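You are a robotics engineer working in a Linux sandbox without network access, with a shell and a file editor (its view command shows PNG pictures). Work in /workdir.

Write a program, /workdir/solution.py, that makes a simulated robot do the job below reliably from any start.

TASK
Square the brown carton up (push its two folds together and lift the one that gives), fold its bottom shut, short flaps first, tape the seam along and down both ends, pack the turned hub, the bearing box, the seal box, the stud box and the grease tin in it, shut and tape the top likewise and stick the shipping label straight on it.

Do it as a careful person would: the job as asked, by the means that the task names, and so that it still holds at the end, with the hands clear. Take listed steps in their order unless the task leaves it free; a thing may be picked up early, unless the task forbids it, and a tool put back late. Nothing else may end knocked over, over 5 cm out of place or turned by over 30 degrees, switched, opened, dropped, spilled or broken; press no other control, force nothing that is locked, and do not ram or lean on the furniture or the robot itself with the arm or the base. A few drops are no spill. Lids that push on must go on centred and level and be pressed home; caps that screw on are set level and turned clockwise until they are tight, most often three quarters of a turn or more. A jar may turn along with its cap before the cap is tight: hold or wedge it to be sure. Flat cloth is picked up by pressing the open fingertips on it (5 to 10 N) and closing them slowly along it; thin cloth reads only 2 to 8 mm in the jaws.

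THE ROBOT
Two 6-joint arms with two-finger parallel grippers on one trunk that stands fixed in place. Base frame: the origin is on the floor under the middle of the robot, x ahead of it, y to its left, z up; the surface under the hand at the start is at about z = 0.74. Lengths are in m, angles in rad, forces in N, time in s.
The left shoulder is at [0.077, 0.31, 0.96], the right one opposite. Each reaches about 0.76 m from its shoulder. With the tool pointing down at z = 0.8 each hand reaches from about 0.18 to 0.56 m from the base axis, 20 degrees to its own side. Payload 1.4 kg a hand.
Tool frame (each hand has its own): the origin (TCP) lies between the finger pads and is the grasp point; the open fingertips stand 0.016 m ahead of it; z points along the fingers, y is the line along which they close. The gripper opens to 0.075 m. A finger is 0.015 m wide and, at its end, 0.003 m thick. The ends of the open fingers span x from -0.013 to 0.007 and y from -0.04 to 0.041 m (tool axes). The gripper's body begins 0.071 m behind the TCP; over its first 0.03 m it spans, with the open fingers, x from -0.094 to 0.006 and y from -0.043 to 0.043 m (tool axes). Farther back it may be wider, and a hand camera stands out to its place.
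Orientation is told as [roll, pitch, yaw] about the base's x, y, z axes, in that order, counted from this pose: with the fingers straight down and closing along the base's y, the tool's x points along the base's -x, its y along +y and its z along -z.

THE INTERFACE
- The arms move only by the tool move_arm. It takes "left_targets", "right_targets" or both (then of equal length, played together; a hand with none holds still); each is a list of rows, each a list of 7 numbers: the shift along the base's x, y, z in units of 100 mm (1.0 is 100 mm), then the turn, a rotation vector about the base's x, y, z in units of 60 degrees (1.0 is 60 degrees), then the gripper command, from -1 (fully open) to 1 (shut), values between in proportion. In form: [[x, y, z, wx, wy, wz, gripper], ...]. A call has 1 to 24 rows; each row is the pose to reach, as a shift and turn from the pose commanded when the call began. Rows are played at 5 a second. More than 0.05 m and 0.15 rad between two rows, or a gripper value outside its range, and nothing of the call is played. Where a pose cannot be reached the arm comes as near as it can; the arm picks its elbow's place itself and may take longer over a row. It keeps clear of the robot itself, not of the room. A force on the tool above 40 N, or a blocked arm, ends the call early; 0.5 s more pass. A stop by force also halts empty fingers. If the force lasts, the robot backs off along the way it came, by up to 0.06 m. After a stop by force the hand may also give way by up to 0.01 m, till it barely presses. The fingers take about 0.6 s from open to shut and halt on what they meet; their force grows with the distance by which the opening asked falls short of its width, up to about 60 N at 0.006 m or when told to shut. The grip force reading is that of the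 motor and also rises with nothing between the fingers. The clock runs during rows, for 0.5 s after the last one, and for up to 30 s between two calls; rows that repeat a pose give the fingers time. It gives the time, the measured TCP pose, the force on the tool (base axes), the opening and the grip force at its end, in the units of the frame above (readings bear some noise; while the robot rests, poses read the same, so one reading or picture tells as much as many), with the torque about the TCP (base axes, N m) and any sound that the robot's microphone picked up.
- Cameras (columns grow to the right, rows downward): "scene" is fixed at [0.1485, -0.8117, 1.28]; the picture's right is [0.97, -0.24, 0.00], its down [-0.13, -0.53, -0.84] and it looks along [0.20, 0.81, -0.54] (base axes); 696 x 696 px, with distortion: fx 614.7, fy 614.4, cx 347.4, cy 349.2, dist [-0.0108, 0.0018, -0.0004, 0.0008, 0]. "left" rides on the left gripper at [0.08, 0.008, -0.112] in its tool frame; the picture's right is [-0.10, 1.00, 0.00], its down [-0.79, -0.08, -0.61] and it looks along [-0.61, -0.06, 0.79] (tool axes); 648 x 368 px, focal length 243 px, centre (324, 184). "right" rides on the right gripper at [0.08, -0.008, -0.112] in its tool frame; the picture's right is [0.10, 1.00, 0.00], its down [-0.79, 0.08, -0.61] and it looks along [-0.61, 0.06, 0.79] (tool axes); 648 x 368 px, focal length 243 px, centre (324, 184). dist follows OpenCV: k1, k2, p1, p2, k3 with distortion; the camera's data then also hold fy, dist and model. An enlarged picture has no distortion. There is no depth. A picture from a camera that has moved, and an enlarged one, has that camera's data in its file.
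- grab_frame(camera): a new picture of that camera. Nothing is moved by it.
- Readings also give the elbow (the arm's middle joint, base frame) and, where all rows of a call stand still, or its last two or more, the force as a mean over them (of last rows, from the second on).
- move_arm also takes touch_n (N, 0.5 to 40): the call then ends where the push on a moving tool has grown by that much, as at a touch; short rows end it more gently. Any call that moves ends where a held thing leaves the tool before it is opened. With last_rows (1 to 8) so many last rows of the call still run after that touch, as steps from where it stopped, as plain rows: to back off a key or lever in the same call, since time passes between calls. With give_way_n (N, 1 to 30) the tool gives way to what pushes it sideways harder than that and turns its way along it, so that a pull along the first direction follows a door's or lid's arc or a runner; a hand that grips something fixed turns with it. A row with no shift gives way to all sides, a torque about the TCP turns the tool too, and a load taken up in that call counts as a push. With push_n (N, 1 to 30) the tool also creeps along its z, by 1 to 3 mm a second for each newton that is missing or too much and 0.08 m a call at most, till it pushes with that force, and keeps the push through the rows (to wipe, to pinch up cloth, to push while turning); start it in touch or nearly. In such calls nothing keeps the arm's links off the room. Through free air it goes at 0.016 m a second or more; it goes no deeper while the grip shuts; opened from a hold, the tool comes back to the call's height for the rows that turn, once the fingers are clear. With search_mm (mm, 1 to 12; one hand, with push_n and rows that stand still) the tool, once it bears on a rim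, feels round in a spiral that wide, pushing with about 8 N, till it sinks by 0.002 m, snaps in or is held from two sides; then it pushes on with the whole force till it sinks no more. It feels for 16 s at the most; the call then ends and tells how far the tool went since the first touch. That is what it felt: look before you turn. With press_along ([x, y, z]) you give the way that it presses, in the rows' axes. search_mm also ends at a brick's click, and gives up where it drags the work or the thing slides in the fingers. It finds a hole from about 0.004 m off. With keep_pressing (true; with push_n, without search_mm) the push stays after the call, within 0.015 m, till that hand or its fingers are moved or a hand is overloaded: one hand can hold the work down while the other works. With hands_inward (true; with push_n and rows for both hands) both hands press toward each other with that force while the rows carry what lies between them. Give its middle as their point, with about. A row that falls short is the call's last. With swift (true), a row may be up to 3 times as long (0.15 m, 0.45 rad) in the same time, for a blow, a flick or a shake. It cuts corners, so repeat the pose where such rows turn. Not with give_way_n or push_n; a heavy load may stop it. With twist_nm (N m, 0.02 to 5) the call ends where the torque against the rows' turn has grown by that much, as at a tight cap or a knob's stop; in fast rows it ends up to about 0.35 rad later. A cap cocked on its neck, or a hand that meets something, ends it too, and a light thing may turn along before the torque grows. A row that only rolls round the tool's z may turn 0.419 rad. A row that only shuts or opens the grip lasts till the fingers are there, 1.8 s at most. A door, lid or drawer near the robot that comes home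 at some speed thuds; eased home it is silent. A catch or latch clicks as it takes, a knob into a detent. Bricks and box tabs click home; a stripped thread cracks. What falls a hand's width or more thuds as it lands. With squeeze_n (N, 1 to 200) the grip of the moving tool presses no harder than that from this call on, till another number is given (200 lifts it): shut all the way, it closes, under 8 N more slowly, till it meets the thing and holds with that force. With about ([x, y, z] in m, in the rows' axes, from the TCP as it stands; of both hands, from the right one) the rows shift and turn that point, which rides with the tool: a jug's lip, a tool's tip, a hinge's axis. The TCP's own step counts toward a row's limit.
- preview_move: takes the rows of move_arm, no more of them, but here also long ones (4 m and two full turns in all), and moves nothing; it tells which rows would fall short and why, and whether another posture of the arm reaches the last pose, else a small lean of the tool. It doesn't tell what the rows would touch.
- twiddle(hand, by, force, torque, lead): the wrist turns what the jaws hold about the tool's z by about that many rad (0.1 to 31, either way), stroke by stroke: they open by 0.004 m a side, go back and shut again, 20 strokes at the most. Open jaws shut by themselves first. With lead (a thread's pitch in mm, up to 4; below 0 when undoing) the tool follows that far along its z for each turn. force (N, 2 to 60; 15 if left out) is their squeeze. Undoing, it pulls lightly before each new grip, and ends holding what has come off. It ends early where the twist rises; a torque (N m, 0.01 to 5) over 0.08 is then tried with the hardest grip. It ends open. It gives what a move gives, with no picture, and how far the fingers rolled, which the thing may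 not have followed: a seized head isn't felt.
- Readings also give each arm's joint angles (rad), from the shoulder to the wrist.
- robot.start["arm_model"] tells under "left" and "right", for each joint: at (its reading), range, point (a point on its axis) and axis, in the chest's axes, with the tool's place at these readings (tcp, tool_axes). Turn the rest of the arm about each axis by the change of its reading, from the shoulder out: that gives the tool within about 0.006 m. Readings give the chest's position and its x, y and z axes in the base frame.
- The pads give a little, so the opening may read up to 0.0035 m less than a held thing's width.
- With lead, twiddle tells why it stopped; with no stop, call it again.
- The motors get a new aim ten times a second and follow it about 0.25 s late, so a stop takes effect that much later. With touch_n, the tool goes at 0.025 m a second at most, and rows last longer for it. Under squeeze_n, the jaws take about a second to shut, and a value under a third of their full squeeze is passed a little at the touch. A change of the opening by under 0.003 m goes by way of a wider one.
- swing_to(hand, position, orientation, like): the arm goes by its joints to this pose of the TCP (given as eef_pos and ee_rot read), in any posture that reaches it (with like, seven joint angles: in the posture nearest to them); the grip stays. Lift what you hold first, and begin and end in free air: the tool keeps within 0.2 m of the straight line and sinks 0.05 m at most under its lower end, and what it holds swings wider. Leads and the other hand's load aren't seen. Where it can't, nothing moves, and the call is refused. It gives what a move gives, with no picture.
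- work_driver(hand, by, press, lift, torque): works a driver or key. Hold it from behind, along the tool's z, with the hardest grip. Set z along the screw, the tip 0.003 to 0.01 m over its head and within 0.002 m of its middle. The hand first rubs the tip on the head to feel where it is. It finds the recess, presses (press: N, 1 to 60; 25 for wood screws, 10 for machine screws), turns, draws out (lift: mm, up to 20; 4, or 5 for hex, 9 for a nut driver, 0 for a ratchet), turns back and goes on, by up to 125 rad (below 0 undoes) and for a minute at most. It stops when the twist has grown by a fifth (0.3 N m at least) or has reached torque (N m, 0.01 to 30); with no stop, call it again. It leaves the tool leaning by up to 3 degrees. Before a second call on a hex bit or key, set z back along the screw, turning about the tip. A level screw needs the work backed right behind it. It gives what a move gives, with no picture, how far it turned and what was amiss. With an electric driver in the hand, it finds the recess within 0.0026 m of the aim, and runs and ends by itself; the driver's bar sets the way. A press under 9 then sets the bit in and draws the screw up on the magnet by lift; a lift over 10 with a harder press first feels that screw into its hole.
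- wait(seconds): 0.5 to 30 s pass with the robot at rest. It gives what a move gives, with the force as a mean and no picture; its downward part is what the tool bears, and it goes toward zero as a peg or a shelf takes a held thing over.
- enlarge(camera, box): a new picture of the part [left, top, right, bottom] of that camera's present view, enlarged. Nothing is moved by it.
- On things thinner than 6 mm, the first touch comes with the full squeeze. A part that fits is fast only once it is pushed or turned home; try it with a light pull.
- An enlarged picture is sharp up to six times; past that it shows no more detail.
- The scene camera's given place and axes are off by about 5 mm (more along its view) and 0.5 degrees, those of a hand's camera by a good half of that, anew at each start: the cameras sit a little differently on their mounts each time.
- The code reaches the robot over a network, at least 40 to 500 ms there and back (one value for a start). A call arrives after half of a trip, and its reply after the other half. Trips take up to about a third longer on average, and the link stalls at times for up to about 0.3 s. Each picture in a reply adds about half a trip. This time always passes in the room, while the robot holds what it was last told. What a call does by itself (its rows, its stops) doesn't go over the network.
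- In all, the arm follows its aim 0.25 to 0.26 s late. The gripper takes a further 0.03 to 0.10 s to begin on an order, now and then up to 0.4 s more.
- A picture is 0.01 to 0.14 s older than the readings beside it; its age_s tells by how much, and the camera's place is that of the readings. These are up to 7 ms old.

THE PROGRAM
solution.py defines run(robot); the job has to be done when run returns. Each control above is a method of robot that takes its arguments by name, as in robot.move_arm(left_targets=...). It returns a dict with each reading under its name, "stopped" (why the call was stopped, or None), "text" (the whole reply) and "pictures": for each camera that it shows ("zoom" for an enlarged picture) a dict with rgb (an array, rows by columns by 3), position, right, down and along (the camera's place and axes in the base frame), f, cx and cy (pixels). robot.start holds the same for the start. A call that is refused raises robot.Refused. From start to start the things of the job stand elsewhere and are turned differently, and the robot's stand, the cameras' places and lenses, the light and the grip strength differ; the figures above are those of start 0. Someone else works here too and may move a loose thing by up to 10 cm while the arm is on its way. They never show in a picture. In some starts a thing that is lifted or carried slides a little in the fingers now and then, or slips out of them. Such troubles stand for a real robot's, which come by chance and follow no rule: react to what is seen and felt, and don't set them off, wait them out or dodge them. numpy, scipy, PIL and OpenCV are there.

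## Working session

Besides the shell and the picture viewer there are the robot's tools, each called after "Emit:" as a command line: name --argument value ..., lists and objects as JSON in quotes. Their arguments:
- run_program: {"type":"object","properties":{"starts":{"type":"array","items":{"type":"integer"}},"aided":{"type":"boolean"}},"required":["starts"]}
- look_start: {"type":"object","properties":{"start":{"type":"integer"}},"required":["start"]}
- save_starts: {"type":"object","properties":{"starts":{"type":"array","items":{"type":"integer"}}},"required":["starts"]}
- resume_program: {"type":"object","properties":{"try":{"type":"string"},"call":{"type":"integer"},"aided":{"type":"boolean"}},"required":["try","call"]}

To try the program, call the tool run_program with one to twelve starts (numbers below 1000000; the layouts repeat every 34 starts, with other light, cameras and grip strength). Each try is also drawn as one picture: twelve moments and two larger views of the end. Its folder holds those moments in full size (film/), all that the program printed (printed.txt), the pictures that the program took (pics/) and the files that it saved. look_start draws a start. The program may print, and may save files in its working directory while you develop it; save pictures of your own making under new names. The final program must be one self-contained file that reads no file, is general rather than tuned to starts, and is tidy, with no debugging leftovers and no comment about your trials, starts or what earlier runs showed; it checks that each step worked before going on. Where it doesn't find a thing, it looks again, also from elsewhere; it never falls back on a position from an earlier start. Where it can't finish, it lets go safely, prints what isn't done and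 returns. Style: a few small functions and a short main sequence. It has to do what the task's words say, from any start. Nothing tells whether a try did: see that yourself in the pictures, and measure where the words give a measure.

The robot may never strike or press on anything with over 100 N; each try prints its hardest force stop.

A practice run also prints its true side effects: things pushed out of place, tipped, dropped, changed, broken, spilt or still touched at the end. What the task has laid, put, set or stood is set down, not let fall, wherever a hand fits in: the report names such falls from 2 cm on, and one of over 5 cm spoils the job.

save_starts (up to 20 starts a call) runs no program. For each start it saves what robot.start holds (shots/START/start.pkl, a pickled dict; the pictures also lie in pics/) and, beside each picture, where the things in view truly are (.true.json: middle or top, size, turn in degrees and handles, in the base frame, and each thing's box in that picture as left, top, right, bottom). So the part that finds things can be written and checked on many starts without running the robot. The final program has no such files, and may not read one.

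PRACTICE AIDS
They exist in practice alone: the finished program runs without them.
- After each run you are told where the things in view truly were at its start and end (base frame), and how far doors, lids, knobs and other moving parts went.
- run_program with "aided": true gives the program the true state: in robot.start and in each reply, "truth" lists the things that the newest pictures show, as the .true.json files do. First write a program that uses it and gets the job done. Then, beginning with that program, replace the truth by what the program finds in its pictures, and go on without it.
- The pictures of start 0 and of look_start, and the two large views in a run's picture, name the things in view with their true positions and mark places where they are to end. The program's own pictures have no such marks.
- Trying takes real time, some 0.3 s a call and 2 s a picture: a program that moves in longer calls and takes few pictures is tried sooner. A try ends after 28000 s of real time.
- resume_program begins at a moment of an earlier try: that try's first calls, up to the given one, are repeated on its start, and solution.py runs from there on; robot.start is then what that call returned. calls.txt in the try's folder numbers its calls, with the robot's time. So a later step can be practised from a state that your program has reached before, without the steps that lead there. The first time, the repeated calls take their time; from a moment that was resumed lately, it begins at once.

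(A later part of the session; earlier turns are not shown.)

```bash
cd /workdir && f(){ grep -E '^(#|=====|note|move|grip|plan|table|down|gun (in|rest|tow))|reach|blocked|left the|force' runs/068_start$1/trace.txt | grep -v -E '^note [0-9]+ [0-9]+ r' | cut -c1-${W:-160}; }; echo 238; f 238 | sed -n '/===== tape/,$p' | head -n 30; echo 262;  f 262 | sed -n '/===== tape/,$p' | head -n 50
```

```text
238
===== tape t=409.60 cpu 40 02:10:45
# red tape 0.321,-0.719,21 err -7,2,0
gun in hand 0.421 T0.0
R t448 at 402,-375,987 e -110,-48,112 d 15,20,-18 F -1,2,-2 w0.3 c131/39 stopped in row 8 (right hand): the held thing left the tool; the commanded pose is now 
note tape the seam stopped in row 8 (right hand): the held thing left the tool; the commanded pose is now the measured one
## 279 0.379,-0.102,-59 w86 [49 90 50 90] err -2,6,-0 bbf=53 fbf=52 lbf=90 lw=87 rbf=90
## 286 0.379,-0.102,-59 w86 [50 90 50 90] err -2,6,0 fbf=52 lbf=90 lw=87 rbf=90
## 295 0.405,-0.202,-47 w86 [50 90 50 90] err 0,4,1 bbf=53 fbf=52 lbf=90 lw=87 rbf=89
## 324 0.407,-0.202,-48 w87 [50 89 51 91] err 1,5,0 bbf=53 fbf=52 lbf=90 rbf=89
# red tape 0.353,-0.726,150 err 4,2,-17
note tape the seam the tape gun has been moved
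## 329 0.405,-0.204,-47 w86 [49 89 50 90] err 2,2,1 bbf=53 fbf=52 lbf=90 rbf=89
gun tow -0.07 -1.199017905106865
## 355 0.407,-0.202,-48 w87 [50 89 50 91] err 1,5,0 bbf=53 fbf=52 lbf=90 rbf=89
# red tape 0.354,-0.727,150 err 5,1,-17
R t628 at 374,-784,781 e 23,9,13 d -26,8,125 F 3,-1,8 w21.8 c48/128  right hand out of reach, approached as far as the arm can:row 1 (row 1: joint 6 at its end 
note move the tape gun right hand out of reach, approached as far as the arm can
## 375 0.405,-0.202,-48 w86 [50 90 50 90] err -1,4,0 bbf=53 lbf=90 lw=87
gun tow -0.07 -1.2187566779881838
## 400 0.407,-0.201,-48 w87 [50 89 50 91] err 1,6,0 bbf=53 fbf=52 lbf=90 lw=87 rbf=89
# red tape 0.287,-0.764,165 
note move the tape gun the tape gun has been moved
## 405 0.405,-0.204,-47 w86 [49 90 50 90] err 2,2,1 bbf=53 fbf=52 lbf=90 lw=87 rbf=89
gun tow -0.07 -0.9085534911122525
## 431 0.407,-0.201,-48 w87 [50 89 51 91] err 1,6,0 bbf=53 fbf=52 lbf=90 lw=87 rbf=89
# red tape 0.288,-0.764,164 
R t767 at 332,-802,794 e -1,-1,26 d -7,10,122 F 2,0,10 w21.7 c36/12  right hand out of reach, approached as far as the arm can:row 24 (row 24: joint 6 at its en
note move the tape gun right hand out of reach, approached as far as the arm can
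## 448 0.405,-0.203,-48 w86 [50 90 50 90] err -1,4,0 bbf=53 lbf=90 lw=87
gun tow -0.07 -0.9136182101760756
262
===== tape t=666.00 cpu 86 02:15:02
# red tape 0.423,-0.689,20 err -2,1,0
gun in hand 0.412 T0.6
## 449 0.468,-0.155,-39 w91 [50 89 50 91] err -2,3,-0 bbf=53 fbf=52 lbf=93 lw=90 rbf=92
note tape the seam the carton is hidden
## 462 0.470,-0.155,-39 w90 [51 89 49 91] err -1,3,-0 bbf=53 fbf=53 lbf=93 lw=89 rbf=92
gun in hand 0.413 T0.6
# red tape 0.418,-0.698,21 err 4,-4,1
# red tape 0.419,-0.697,21 err 5,-3,1
gun in hand 0.430 T0.3
## 491 0.470,-0.154,-39 w90 [52 89 49 91] err -1,3,-0 bbf=53 fbf=53 lbf=93 lw=89 rbf=92
note tape the seam the carton is hidden
## 505 0.472,-0.155,-39 w90 [51 89 49 91] err -2,3,0 bbf=53 fbf=53 lbf=93 lw=88 rbf=92
gun in hand 0.447 T0.4
# red tape 0.414,-0.698,21 err 5,-3,1
# red tape 0.413,-0.699,21 err 4,-4,1
gun in hand 0.432 T1.0
## 534 0.472,-0.155,-39 w90 [52 89 49 91] err -2,3,0 bbf=53 fbf=53 lbf=93 lw=88 rbf=92
note tape the seam the carton is hidden
## 549 0.476,-0.157,-38 w91 [52 89 49 91] err 4,3,0 bbf=53 fbf=53 lbf=93 lw=87 rbf=92
gun in hand 0.430 T1.0
# red tape 0.414,-0.698,20 err 4,-3,1
# red tape 0.408,-0.693,20 err -2,2,1
gun in hand 0.406 T0.9
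## 580 0.474,-0.155,-38 w89 [52 89 49 91] err -1,4,0 bbf=53 fbf=53 lbf=93 lw=87 rbf=92
note tape the seam the carton is hidden
## 594 0.479,-0.157,-38 w91 [52 89 49 91] err 4,2,-0 bbf=53 fbf=53 lbf=93 lw=87 rbf=92
gun in hand 0.411 T0.7
# red tape 0.417,-0.698,21 err 2,-4,1
# red tape 0.417,-0.698,21 err 2,-4,1
gun in hand 0.406 T1.3
## 625 0.477,-0.155,-38 w89 [52 89 49 91] err -2,3,0 bbf=53 fbf=53 lbf=93 lw=87 rbf=92
note tape the seam the carton is hidden
## 639 0.482,-0.157,-38 w91 [52 89 49 91] err 4,2,-0 bbf=53 fbf=53 lbf=93 lw=87 rbf=92
gun in hand 0.419 T0.8
# red tape 0.413,-0.695,21 err -1,1,0
# red tape 0.418,-0.701,21 err 4,-5,0
gun in hand 0.425 T0.7
## 671 0.480,-0.154,-38 w89 [52 89 49 91] err -2,3,-0 bbf=53 fbf=53 lbf=93 lw=87 rbf=92
note tape the seam the carton is hidden
## 697 0.492,-0.162,-39 w88 [51 90 51 92] err 5,3,0 bbf=53 fbf=53 lbf=92 lw=88 rbf=92
gun in hand 0.429 T0.9
# red tape 0.415,-0.698,20 err 4,-5,0
# red tape 0.415,-0.698,21 err 4,-5,1
gun in hand 0.418 T0.7
## 724 0.486,-0.157,-38 w89 [51 89 50 91] err -2,3,1 bbf=53 fbf=53 lbf=92 lw=88 rbf=92
note tape the seam the carton is hidden
## 737 0.488,-0.158,-39 w89 [52 89 50 91] err -1,2,0 bbf=53 fbf=53 lbf=92 lw=88 rbf=92
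note FAIL tape Stuck('could not tape the seam') [('until', 1279)]
gun in hand 0.434 T0.7
```

```bash
cd /workdir; ls; wc -l dev/*.py; ls runs | tail -15
```

```text
__pycache__
at.sh
ckpt
dev
fin.sh
last.sh
mk.sh
old
pics
runs
s.sh
shots
solution.py
start0
sum.sh
tmp
   366 dev/box.py
   285 dev/core.py
    91 dev/dbg.py
     5 dev/dev_run.py
    35 dev/e.py
    15 dev/e1.py
    13 dev/e2.py
    55 dev/e3.py
    19 dev/e_cal.py
    14 dev/e_jam.py
    37 dev/e_long.py
    22 dev/e_prev.py
    24 dev/e_short.py
     6 dev/e_sq.py
    17 dev/e_survey.py
     8 dev/exp1.py
   229 dev/eyes.py
    11 dev/final_run.py
   255 dev/goods.py
    19 dev/ik.py
    96 dev/label.py
   158 dev/look.py
    46 dev/main.py
    90 dev/plan.py
   220 dev/rig.py
   151 dev/see.py
   102 dev/shapes.py
    74 dev/st.py
   231 dev/tape.py
    50 dev/truth.py
    18 dev/util.py
  2762 total
067_start235
067_start236
067_start237
068_start238
068_start240
068_start242
068_start244
068_start254
068_start255
068_start262
068_start264
068_start265
068_start267
068_start269
068_start270
```

```bash
cd /workdir; cat dev/goods.py
```

```text
Berth = namedtuple('Berth', 'u v z way lean tilt')
BERTHS = {'turned hub': Berth(0, -0.025, 0.003, 180, 0, 0), 'bearing box': Berth(0.06, 0.006, 0.006, 0, 30, 7),
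          'seal box': Berth(-0.06, 0.006, 0.006, 180, 30, 7), 'stud box': Berth(0, 0.037, 0.005, 180, 0, 16),
          'grease tin': Berth(0.002, 0.027, 0.034, 180, 0, 7)}
WEIGHTS = {'turned hub': 1.8, 'bearing box': 1.2, 'seal box': 0.7, 'stud box': 1.2, 'grease tin': 0.7}
LEANS, SKEWS = (0, 20, 35, 46, 52), (0, 15, -15)


def girth(name):
    return 0.037 if name == 'turned hub' else GOODS[name][1]


def grip_aim(name, spot, lean, up=0.0, slack=0.03):
    """The aim for a hand round a good; the jaws close across the spot's heading. What goes to the carton's ends juts out ahead."""
    faced, back = facing(spot.heading, lean), 0.0005 * min(lean, BERTHS[name].lean)
    return Aim(spot(-back, 0, up + (0.0345 if name == 'turned hub' else 0.024)) + faced @ FINGERTIP, faced, jaws(girth(name) + slack))


def hover_aim(name, spot, lean):
    """The aim for a hand whose camera has the good in view."""
    return grip_aim(name, spot.moved(-0.06 * sincos(lean)[0]), lean, 0.07)


def holds(name, spot, skews=(0,)):
    """The spot with all headings at which a hand can close on the good."""
    ways = range(0, 360, 20 if name in ROUND else 180 if name == 'stud box' else 90)
    return [spot.moved(degrees=way + skew) for skew in (skews[:1] if name in ROUND else skews) for way in ways]


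def handy(rig, arm, name, spots, lean):
    """Of these spots, the first at which an arm can easily hold a good; and that ease."""
    near, loose = rig.others([name]), rig.others([name, 'table'])

    def eases(spot):
        low = grip_aim(name, spot, lean)
        yield from (rig.ease(arm, aim, near) for aim in (low, grip_aim(name, spot, lean, 0.07)))
        yield 10 * gap(arm.balls(arm.solve(*arm.tool(low))[0], low.grip)[-2:], loose)
        yield rig.ease(arm, hover_aim(name, spot, lean), near)
        yield rig.apart(*(low if each is arm else parked(each) for each in rig.arms)) - 0.65
    return best_of(spots, eases, 0.1)


def taking(rig, arm, name, leans, place=None):
    """The easiest hold and lean with which an arm can take a good where it stands, or at a place; and that ease."""
    def eases(way):
        yield min(handy(rig, arm, name, [way[0]], way[1])[1], 0.1) - 0.0015 * way[2]
    ways = [(spot, lean, abs(skew)) for skew in SKEWS[:1 if name in ROUND else 3] for lean in leans for spot in holds(name, place or rig.goods[name], (skew,))]
    (spot, lean, _), ease = best_of(ways, eases, 0.1)
    return spot, lean, ease


def free_spots(rig, name, favoured, taboo=()):
    """Places for a good, well apart from all else, the nearest to a favoured one first."""
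    places = within(table_places(0.02), rig.low + 0.042, rig.high - (0.045, 0.05))
    blocks = rig.others((name, 'table', 'leaflet'))
    places = [at for at in places if gap(np.r_[at, 0.058][None], blocks) > 0 and (not taboo or gap(np.r_[at, 0.046][None], taboo) > 0)]
    return [Spot(at, 0) for at in sorted(places, key=lambda at: np.linalg.norm(at[:2] - favoured))]


def approach_good(rig, arm, name, aim):
    """Bring a hand over a good and make sure that it still stands where it stood."""
    before, other = rig.goods[name], rig.arms[arm is rig.left]
    rig.arrive({other: parked(other), arm: aim}, name, lambda: np.linalg.norm(see_good(rig, name, before, arm).at - before.at) > 0.02)
    return rig.goods[name]


def take_good(rig, arm, name, spot, lean):
    now = approach_good(rig, arm, name, hover_aim(name, spot, lean))
    spot = min(holds(name, now if name not in ROUND else Spot(now.at, spot.heading), SKEWS), key=spot.off)
    for up in (0.03, 0.0):
        rig.follow({arm: [grip_aim(name, spot, lean, up)]}, speed=0.1)
        rig.settle(arm, within=0.002)
    rig.go(arm, grip=SHUT, hold=3)
    log('grip', name, arm.width)  # DEV
    if not -0.008 < arm.width - girth(name) < (0.016 if name == 'stud box' else 0.006):
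        raise Upset(f'the {name} is not in the hand')
    arm.work_with(FINGERTIP, (WEIGHTS[name], np.zeros(3)), (0, 0, 0.005, 0.035))
    rig.carried = name, spot, lean
    del rig.blocks[name]
    rig.shift(arm, 0.07 * Z, speed=0.12)
    log('grip sag', (arm.at - arm.aim.at) * 1000)  # DEV


def lower_good(rig, arm, aim, over):
    """Lower the held good by aims that are given for a height and a slack of the jaws; tells whether it got right down."""
    shut = lambda up: aim(up, 0)._replace(grip=SHUT)
    for up in (over, 0.012):
        rig.follow({arm: [shut(up)]}, speed=0.1)
        rig.settle(arm, within=0.002, tries=3 if up > 0.03 else 1)
    rig.follow({arm: [shut(0.004), shut(-0.003)]}, speed=0.04, hold=1)
    log('down', (arm.at - shut(0).at) * 1000)  # DEV
    return arm.at[2] < shut(0).at[2] + 0.007


def release_good(rig, arm, aim, away):
    arm.work_with(FINGERTIP)
    rig.follow({arm: [aim(0, 0)._replace(grip=SHUT)]})
    rig.follow({arm: [aim(0, 0.013)]}, hold=2)
    rig.follow({arm: [aim(0.035, 0.013), away]}, speed=0.1)


def set_down(rig, arm, place=None):
    """Set the held good down on a place, or else where it was taken."""
    name, taken, lean = rig.carried
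    place = place or taken
    rig.travel({arm: grip_aim(name, place, lean, 0.07)._replace(grip=SHUT)})
    aim = lambda up, slack: grip_aim(name, place, lean, up, slack)
    lower_good(rig, arm, aim, 0.04)
    release_good(rig, arm, aim, hover_aim(name, place, lean))
    see_good(rig, name, place, arm)


def slide_way(rig, name):
    """With which arm, held how, and to where a good can best be slid; and how easy that is."""
    spot, top, near = rig.goods[name], GOODS[name][2] * Z, rig.others([name])

    def eases(way):
        arm, faced, goal = way
        yield 10 * min(*(goal.at[:2] - rig.low), *(rig.high - goal.at[:2])) - 0.3
        yield 10 * clearance([spot.toward(goal, share).block(GOODS[name]) for share in (0.5, 1)], rig.others((name, 'table'))) - 0.02
        yield from (rig.ease(arm, Aim(at + top, faced, SHUT), near) for at in (spot.at, spot.at + 0.04 * Z, goal.at))
        if goal not in taken:
            taken[goal] = max(taking(rig, taker, name, LEANS, goal)[2] for taker in rig.arms)
        yield taken[goal]
    goals, taken = [Spot(spot.at + far * turn(Z, way) @ X, spot.heading) for far in (0.05, 0.08, 0.11) for way in range(90, 271, 30)], {}
    return best_of([(arm, facing(heading(spot.at - arm.shoulder) + off, *style), goal) for goal in goals for arm in rig.arms for off in (0, -25, 25)
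                    for style in ((25, 0), (40, 0), (50, 0), (50, -90), (50, 90), (65, -90), (65, 90))], eases, 0.07)


def slide_good(rig, name):
    """Slide a good that no hand can close on to a better place, under a fingertip."""
    (arm, faced, goal), ease = slide_way(rig, name)
    log('move slide', arm.name, name, goal.at, np.degrees(np.arccos(-faced[2, 2])).round(), round(ease, 2))  # DEV
    if ease < 0:
        raise Stuck(f'the {name} is out of reach')
    on = lambda spot, up, push=np.zeros(3): Aim(spot(0, 0, GOODS[name][2] + up), faced, SHUT, push)
    spot = approach_good(rig, arm, name, on(rig.goods[name], 0.04))
    rig.follow({arm: [on(spot, 0.012)]}, speed=0.1)
    rig.settle(arm)
    pull = 2 * unit(goal.at - spot.at) - 5 * Z
    rig.follow({arm: [on(spot, 0, -5 * Z)]}, speed=0.05, hold=1)
    rig.follow({arm: [on(spot, 0, pull), on(goal, 0, pull)]}, speed=0.05, hold=1)
    shot(rig, 'slid', goal.at, .25)  # DEV
    rig.follow({arm: [on(goal, 0, -5 * Z), on(goal, 0.003), on(goal, 0.06)]}, speed=0.05)
    see_good(rig, name, goal, arm)


def move_good(rig, arm, name, targets):
    """Have an arm take a good to the first of some spots that it reaches well; tells whether it could."""
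    def eases(lean):
        yield taking(rig, arm, name, [lean])[2]
        yield handy(rig, arm, name, places, lean)[1]
    places = [spot for target in targets for spot in holds(name, target)]
    lean, ease = best_of(LEANS, eases, 0.1)
    log('move', arm.name, name, lean, round(ease, 2))  # DEV
    if ease > 0.02:
        place = handy(rig, arm, name, places, lean)[0]
        take_good(rig, arm, name, *taking(rig, arm, name, [lean])[:2])
        set_down(rig, arm, place)
    return ease > 0.02


def put_aside(rig, name, zones):
    return move_good(rig, rig.left, name, free_spots(rig, name, (0.36, 0.2), zones)[:25])


def relay_spots(rig, arm, name, leans):
    """A few spots at which an arm could take a good with ease."""
    spots = []
    for free in free_spots(rig, name, (rig.low[0] + 0.08, 0.02)):
        way, far = heading(free.at - arm.shoulder), np.linalg.norm((free.at - arm.shoulder)[:2])
        found = [handy(rig, arm, name, [free.moved(degrees=way + by) for by in (0, 30, -30, 60, -60, 90, -90)], lean)
                 for lean in leans if far < 0.48 + 0.0033 * lean]
        spots += [spot for spot, ease in found if ease > 0.07][:1]
        if len(spots) > 7:
            break
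    return spots


def clear_relay(rig, name, leans):
    """Move another good off the place where the left hand would put one for the right; tells whether it could."""
    with rig.ignoring(GOODS):
        spots = [spot for spot in relay_spots(rig, rig.right, name, leans) if spot.at[1] > rig.carton.spot.at[1]]
    zones = [spot.block((0.13, 0.13, 0.1)) for spot in spots[:1]]
    crowd = [each for each in rig.goods if each != name and zones and clearance([rig.blocks[each]], zones) < 0]
    return any(put_aside(rig, each, zones) for each in crowd)


def hand_over(rig, arm, name, leans):
    """Tells whether an arm can take a good with one of these leans; if not, the good is moved to or toward where it can."""
    if taking(rig, arm, name, leans)[2] > 0.04:
        return True
    other = rig.arms[arm is rig.left]
    brings = lambda mover, wanted: taking(rig, mover, name, LEANS)[2] > 0.02 and move_good(rig, mover, name, relay_spots(rig, arm, name, wanted))
    if not (brings(other, leans) or arm is rig.right and clear_relay(rig, name, leans) or brings(arm, leans) or brings(other, LEANS[:4])):
        slide_good(rig, name)
    return False


def berth_aim(carton, name, up, slack, aside=0.0):
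    """The aim for a good over its berth; those at the ends are pushed up to the wall as they come down."""
    u, v, z, way, lean, tilt = BERTHS[name]
    spot = carton.spot.moved(u + aside, v, way).moved(np.interp(up, (0.004, 0.012), (0.02 * (lean > 0), 0)))
    tilted = turn(carton.spot.a, tilt)
    aim = grip_aim(name, spot, lean, 0, slack)
    rise = z + up + abs(sincos(tilt)[0]) * GOODS[name][1] / 2
    return Aim(spot(0, 0, rise) + tilted @ (aim.at - spot.at), tilted @ aim.R, aim.grip)


def pack_good(rig, name):
    R, lean = rig.right, BERTHS[name].lean
    for arm in rig.arms:
        if len(arm.held) and (arm, lean) != (R, rig.carried[2]):
            set_down(rig, arm)
    if not len(R.held):
        until(rig, 'spread the short flaps', lambda: max(rig.carton.flaps[[1, 3]]) < -22, lambda: spread_short(rig), 3)
        bring(rig, rig.folding)
        if not hand_over(rig, R, name, [lean]):
            return
        take_good(rig, R, name, *taking(rig, R, name, [lean])[:2])
    rig.travel({R: berth_aim(rig.carton, name, 0.19 - BERTHS[name].z, 0)._replace(grip=SHUT)})
    carton = see_carton(rig)
    park(rig, rig.left)
    for over, aside in ((0.15 - BERTHS[name].z, 0), (0.025, 0.009), (0.025, -0.009), (0.025, 0)):
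        aim = lambda up, slack: berth_aim(carton, name, up, slack, aside)
        if lower_good(rig, R, aim, over):
            break
    release_good(rig, R, aim, aim(0.18 - BERTHS[name].z, 0.013))
    del rig.goods[name]
    rig.eyes.hand(R); log('shot', last_pic(), in_box(carton))  # DEV


def pack(rig):
    for name in BERTHS:
        until(rig, f'pack the {name}', lambda: name not in rig.goods, lambda: pack_good(rig, name), 8)


def stow(rig, zones):
    """Put the goods out of the zones in which the carton is to be worked, and within reach of the left hand."""
    L = rig.left

    def step(name):
        for arm in rig.arms:
            if len(arm.held):
                set_down(rig, arm)
        if hand_over(rig, L, name, LEANS) and not put_aside(rig, name, zones):
            slide_good(rig, name)

    def clear(name):
        return name in rig.blocks and clearance([rig.blocks[name]], zones) > 0.002 and np.linalg.norm((rig.goods[name].at - L.shoulder)[:2]) < 0.665

    for name in sorted(GOODS, key=lambda name: rig.goods[name].at[0]):
        until(rig, f'move the {name} aside', lambda: clear(name), lambda: step(name), 6)
```

```bash
cd /workdir; cat dev/tape.py
```

```text
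GUN_BALLS = np.array([(0.037 + 0.03 * c, 0.0085 + 0.03 * s, 0, 0.03) for s, c in map(sincos, range(0, 360, 45))]
                     + [(0.1415, -0.0505, z, 0.014) for z in (-0.014, 0.014)] + [(0.115, -0.025, 0, 0.027)]
                     + [(u, -0.017, 0, 0.018) for u in (-0.138, -0.11, -0.08, -0.05)])
ROLLER, GUN_MASS = vec(0.1415, -0.0505, 0), vec(0.03, 0, 0)
Grasp = namedtuple('Grasp', 'at R')
REVERSED = Grasp(vec(-0.057, -0.017, 0), facing(0, 15, 180))
LIFTED = Grasp(REVERSED.at - (0.008, 0, 0.007), REVERSED.R)
TOWING = [Grasp(vec(u, -0.017, 0), turn(X, -tilt) @ facing(0, lean))
          for u, lean, tilt in ((-0.07, 30, 0), (-0.09, 35, 0), (-0.11, 40, 0), (-0.12, 44, 8), (-0.12, 44, 16), (-0.12, 44, 24))]
ROLLER_WAY = ((0.165, -0.055, 90), (0.1, 0.016, 90), (0, 0.012, 85), (-0.075, 0.012, 40), (-0.13, 0.012, 25), (-0.12, -0.036, 25), (-0.175, -0.02, 70))


def grasp_aim(gun, grasp, up=0.0):
    return Aim(gun(*grasp.at[:2], GUN_HEIGHT + up), gun.R @ grasp.R, OPEN)


def hold_gun(rig, grasp):
    """From now on the right arm's aims place the roller."""
    rig.grasp, local = grasp, lambda p: (p - grasp.at) @ grasp.R
    rig.right.work_with(local(ROLLER), (4.2, local(GUN_MASS)), np.c_[local(GUN_BALLS[:, :3]), GUN_BALLS[:, 3]])


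def drooping(degrees):
    """The grasp after the gun has slid down in the fingers and turned by so much."""
    faced = turn(Y, -degrees)
    return Grasp(REVERSED.at + faced @ Z * np.interp(degrees, (8, 17), (-0.003, 0.018)), faced @ REVERSED.R)


def gun_droop(rig):
    """Roughly by how many degrees the gun has slid down in the fingers: the roll's red core then looks smaller from the hand."""
    R = rig.right
    held, R.held = R.held, R.held[:0]
    view, R.held = rig.eyes.hand(R), held
    outlines = cv2.findContours(np.uint8(view.open * view.share('red') > 0.5), cv2.RETR_EXTERNAL, cv2.CHAIN_APPROX_SIMPLE)[0]
    wide, high = max((cv2.boundingRect(outline)[2:] for outline in outlines), default=(1, 1))
    radius = min(wide ** 2 / (8 * high) + high / 2, 0.75 * wide) / view.K[0, 0]
    log('gun in hand %.3f' % radius, true_pitch(R.R @ REVERSED.R.T))  # DEV
    return np.interp(radius, (0.18, 0.31, 0.38), (58, 17, 0))


def check_droop(rig):
    if gun_droop(rig) > 8:
        raise Upset('the tape gun has slid in the hand')


def grip_gun(rig, grasp):
    """Close the right hand on the lying gun's handle."""
    R, before = rig.right, rig.gun
    R.work_with(np.zeros(3))
    rig.arrive({R: grasp_aim(before, grasp, 0.08)}, 'tape gun', lambda: see_gun(rig, before).off(before) > 0.025)
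    rig.gun_home = rig.gun_home or rig.gun
    for up in (0.03, 0.0):
        rig.follow({R: [grasp_aim(rig.gun, grasp, up)]}, speed=0.1)
        rig.settle(R, within=0.002)
    rig.go(R, grip=SHUT, hold=3)
    if not 0.012 < R.width < 0.03:
        raise Upset('the tape gun is not in the hand')


def release_gun(rig, spot):
    R = rig.right
    rig.go(R, grip=OPEN, hold=2)
    rig.shift(R, 0.08 * Z)
    R.work_with(FINGERTIP)
    see_gun(rig, spot)


def take_gun(rig):
    grip_gun(rig, REVERSED)
    hold_gun(rig, LIFTED)
    rig.blocks = {name: block for name, block in rig.blocks.items() if name not in ('roll', 'handle')}
    rig.shift(rig.right, 0.07 * Z, speed=0.1)
    check_droop(rig)


def lay_gun(rig, spot):
    """Set the gun down flat and let go; if it droops, the table turns it level."""
    R, droop = rig.right, gun_droop(rig)
    lying = lambda up: grasp_aim(spot, REVERSED, up)._replace(grip=SHUT)
    hold_gun(rig, drooping(droop))
    R.work_with(np.zeros(3), R.load, R.held)
    rig.travel({R: lying(0.05 + 0.2 * sincos(droop)[0])})
    rig.follow({R: [lying(0.025)]}, speed=0.08)
    rig.steer(R, X, Y)
    rig.follow({R: [lying(0.0)]}, speed=0.05)
    R.work_with(np.zeros(3))
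    rig.grasp = None
    rig.go(R, speed=0.05, spin=0.2)
    release_gun(rig, spot)


def tow_gun(rig, goal):
    """Slide the lying gun along the table by its handle."""
    R = rig.right
    R.work_with(np.zeros(3))
    aims = lambda grasp: [grasp_aim(spot, grasp, up) for spot in (rig.gun, goal) for up in (0, 0.08)]
    grasp, ease = rig.easiest(R, TOWING, aims, rig.others(('roll', 'handle')), 0.1)
    log('gun tow', grasp.at[0], ease)  # DEV
    grip_gun(rig, grasp)
    rig.follow({R: [grasp_aim(rig.gun.toward(goal, share), grasp)._replace(grip=SHUT) for share in (0.5, 1)]}, speed=0.08, spin=0.3)
    rig.steer(R, X, Y)
    rig.go(R, hold=1)
    release_gun(rig, goal)


def gun_rest(rig):
    """A place far to the right where the gun can be taken both ways."""
    R, near = rig.right, rig.others(('table', 'carton', 'roll', 'handle'))

    def eases(spot):
        yield 10 * (spot(-0.1)[0] - rig.low[0]) + 0.1
        yield 10 * gap(np.c_[spot(0, 0, GUN_HEIGHT) + GUN_BALLS[:, :3] @ spot.R.T, GUN_BALLS[:, 3]], near + [rig.carton.hull()])
        yield from (rig.ease(R, grasp_aim(spot, grasp, up), near) for grasp in (REVERSED, TOWING[0]) for up in (0, 0.08))
    R.work_with(np.zeros(3))
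    rests = [Spot((x, y), way) for y in np.arange(-0.72, -0.5, 0.02) for way in range(20, 80, 10) for x in rig.low[0] + vec(0.1, 0.07, 0.13)]
    rest, ease = best_of(rests, eases, 0.12)
    log('gun rest', rest.at, rest.heading, ease)  # DEV
    R.work_with(FINGERTIP)
    return rest


def move_gun(rig, spot):
    until(rig, 'move the tape gun', lambda: not rig.grasp and rig.gun.off(spot) < 0.025, lambda: (lay_gun if rig.grasp else tow_gun)(rig, spot))


def roller_aim(rig, carton, u, z, dip, push=np.zeros(3)):
    """The aim for the roller at u along the seam and z over the top, the gun's head dipped by so many degrees; a low handle twists the wrist."""
    twist, aside = turn(Z, np.interp(dip, (40, 80), (-1.5, 0))), np.interp(dip, (25, 85), (-0.007, 0.001))
    return Aim(carton.spot(u, aside, carton.rim + 0.002 + z), carton.spot.R @ twist @ turn(Y, dip) @ turn(X, 90) @ rig.grasp.R, SHUT, push)


def astride_aim(carton, up, width, press=0.0, back=0.0):
    """The aim for the left hand with a finger on each long flap."""
    return Aim(carton.spot(-0.075 - back, 0, carton.rim + 0.002 + up), facing(carton.spot.heading, 40), jaws(width), -press * Z)


def steadying_aim(carton, up=0.0, press=0.0, against=0.0):
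    """The aim for the left hand on the far long flap, out of the gun's way."""
    return Aim(carton.spot(-0.035, 0.018, carton.rim + 0.002 + up), facing(carton.spot.heading - 60, 60, 45), SHUT, -press * Z - against * carton.spot.a)


def hold_flaps(rig):
    """Press both long flaps flat with the left hand, while the gun waits at the right end."""
    L, R = rig.arms
    carton = arrive(rig, {L: astride_aim(rig.carton, 0.085, 0.075), R: roller_aim(rig, rig.carton, LONG / 2 + 0.06, -0.035, 90)})
    rig.settle(L)
    for step in (((0.045, 0.075), (0.03, 0.075, 5), (0.022, 0.066, 9)), ((0.012, 0.052, 13),), ((0.002, 0.03, 16),) * 2):
        rig.follow({L: [astride_aim(carton, *pose) for pose in step]}, speed=0.06)
    carton = see_carton(rig, carton.bent((0, 2), 89), carton)
    if min(carton.flaps[[0, 2]]) < 55 or L.at[2] > L.aim.at[2] + 0.009:
        raise Upset('the long flaps do not go down')


def run_tape(rig, aside):
    """Run the roller up one end, along the seam and down the other end, and cut the tape there."""
    L, R = rig.arms
    carton, box, end = rig.carton, rig.carton.spot, (LONG + BOARD) / 2 + 0.012
    a, height, track = box.a, carton.rim + 0.002, carton._replace(spot=box.moved(0, aside))

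    def roll(poses, push, *free):
        for pose in poses:
            rig.follow({R: [roller_aim(rig, track, *pose, push)]}, speed=0.05, spin=0.4)
            rig.steer(R, box.n, *free)
            log('gun', ((R.at - box(0, 0, height)) @ box.R * 1000).round(), (R.force @ box.R).round(), rig.reply.get('heard', ''))  # DEV

    rig.follow({R: [roller_aim(rig, track, end + away, -0.055, 90) for away in (0.018, 0.01)]}, speed=0.06)
    check_droop(rig)
    log('gun at q0 [0 0 0] [0 0 0] err')  # DEV
    rig.settle(R, within=0.003)
    roll([(end, z, 90) for z in (-0.055, -0.035, -0.012)], -6 * a, Z)
    roll([(end, 0.004, 90), (end - 0.012, 0.016, 90)], -1.5 * a)
    rig.follow({L: [astride_aim(carton, 0.002, 0.03, 13)]})
    roll([(end - 0.02, 0.012, 90)], -4 * Z, a)
    roll([(u, 0.012, 85) for u in (0.08, 0.055, 0.03, 0.0)], -8 * Z, a)
    shot(rig, 'half', box(0, 0, height), .35)  # DEV
    rig.follow({L: [astride_aim(carton, 0.005, 0.03), astride_aim(carton, 0.035, 0.03, 0, 0.01), Aim(box(-0.1, 0.09, height + 0.05), steadying_aim(carton).R),
                    Aim(box(-0.03, 0.12, height + 0.05), grip=SHUT)]}, speed=0.12)
    roll([(-0.025, 0.012, 70), (-0.05, 0.012, 55), (-0.075, 0.012, 40)], -8 * Z, a)
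    roll([(-0.09, 0.012, 32), (-0.1, 0.012, 32)], -8 * Z, a)
    roll([(-0.1, 0.014, 28), (-end - 0.01, 0.012, 25)], 0 * a, a, Z)
    rig.follow({L: [steadying_aim(carton, 0.025)]}, speed=0.12)
    rig.settle(L, within=0.003)
    rig.follow({L: [steadying_aim(carton, 0, 15)]}, speed=0.05)
    shot(rig, 'steady', box(0, 0, height), .35)  # DEV
    roll([(-end - 0.01, -0.004, 25), (-end - 0.006, -0.014, 25)], 0 * a, a, Z)
    roll([(-end, -0.014, 25)], 3 * a, Z)
    rig.follow({L: [steadying_aim(carton, 0, 15, 3)]}, speed=0.05)
    roll([(-end, z, 25) for z in (-0.016, -0.028, -0.038)] + [(-end, -0.048, 33)], 7 * a, Z)
    shot(rig, 'finish', box(-end, 0, height), .25)  # DEV
    roll([(-end, -0.056, 48), (-end - 0.004, -0.056, 58)], 4 * a, Z)
    rig.follow({L: [steadying_aim(carton, 0, 15)], R: [roller_aim(rig, track, -end - 0.01, -0.056, 62)]}, speed=0.05)
    roll([(-end - 0.03, -0.05, 65), (-end - 0.06, -0.02, 70), (-end - 0.06, 0.04, 70)], 0 * a)
    rig.follow({L: [steadying_aim(carton, 0.004), steadying_aim(carton, 0.05)]}, speed=0.1)
    see_carton(rig, carton.bent((0, 2), 90), carton.bent((0, 2), 50))


def is_taped(rig):
    """Whether the tape is seen along the seam and down both ends."""
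    (L, R), box, top = rig.arms, rig.carton.spot, rig.carton.rim + 0.002
    rig.travel({L: Aim(box(-0.15, 0.07, top + 0.09), facing(box.heading - 20, 30), SHUT),
                R: Aim(box(0.17, -0.065, top + 0.11), facing(box.heading + 115, 20), SHUT)})
    shut = see_carton(rig, *(rig.carton.bent((0, 2), angle) for angle in (90, 50))).bent((0, 2), 90)
    views = [rig.eyes.close_up(box(0, 0, top), 0.35), rig.eyes.hand(L), rig.eyes.hand(R)]
    views += [aligned(view, shut.solids()) for view in views]
    log('shot', last_pic())  # DEV
    box = shut.spot
    stretches = [([box(u, 0, top) for u in np.linspace(-0.09, 0.09, 10)], Z)]
    stretches += [([box(end * (LONG + BOARD) / 2, 0, top - z) for z in (0.016, 0.026, 0.036)], end * box.a) for end in (1, -1)]
    taped = min([taped_share(views, np.array(points), normal, box.n) for points, normal in stretches]) > 0.85
    if taped:
        note_carton(rig, shut)
    return taped


def tape(rig):
    def step():
        park(rig, rig.left)
        move_gun(rig, rig.gun_rest)
        fold_longs(rig)
        bring(rig, rig.taping)
        park(rig, rig.left)
        take_gun(rig)
        hold_flaps(rig)
        passes.append((0, 0, -0.01, 0.01)[len(passes) % 4])
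        run_tape(rig, passes[-1])
        park(rig, rig.left)
        move_gun(rig, rig.gun_rest)
    passes = []
    until(rig, 'tape the seam', lambda: passes and not rig.grasp and is_taped(rig), step, 7)
```

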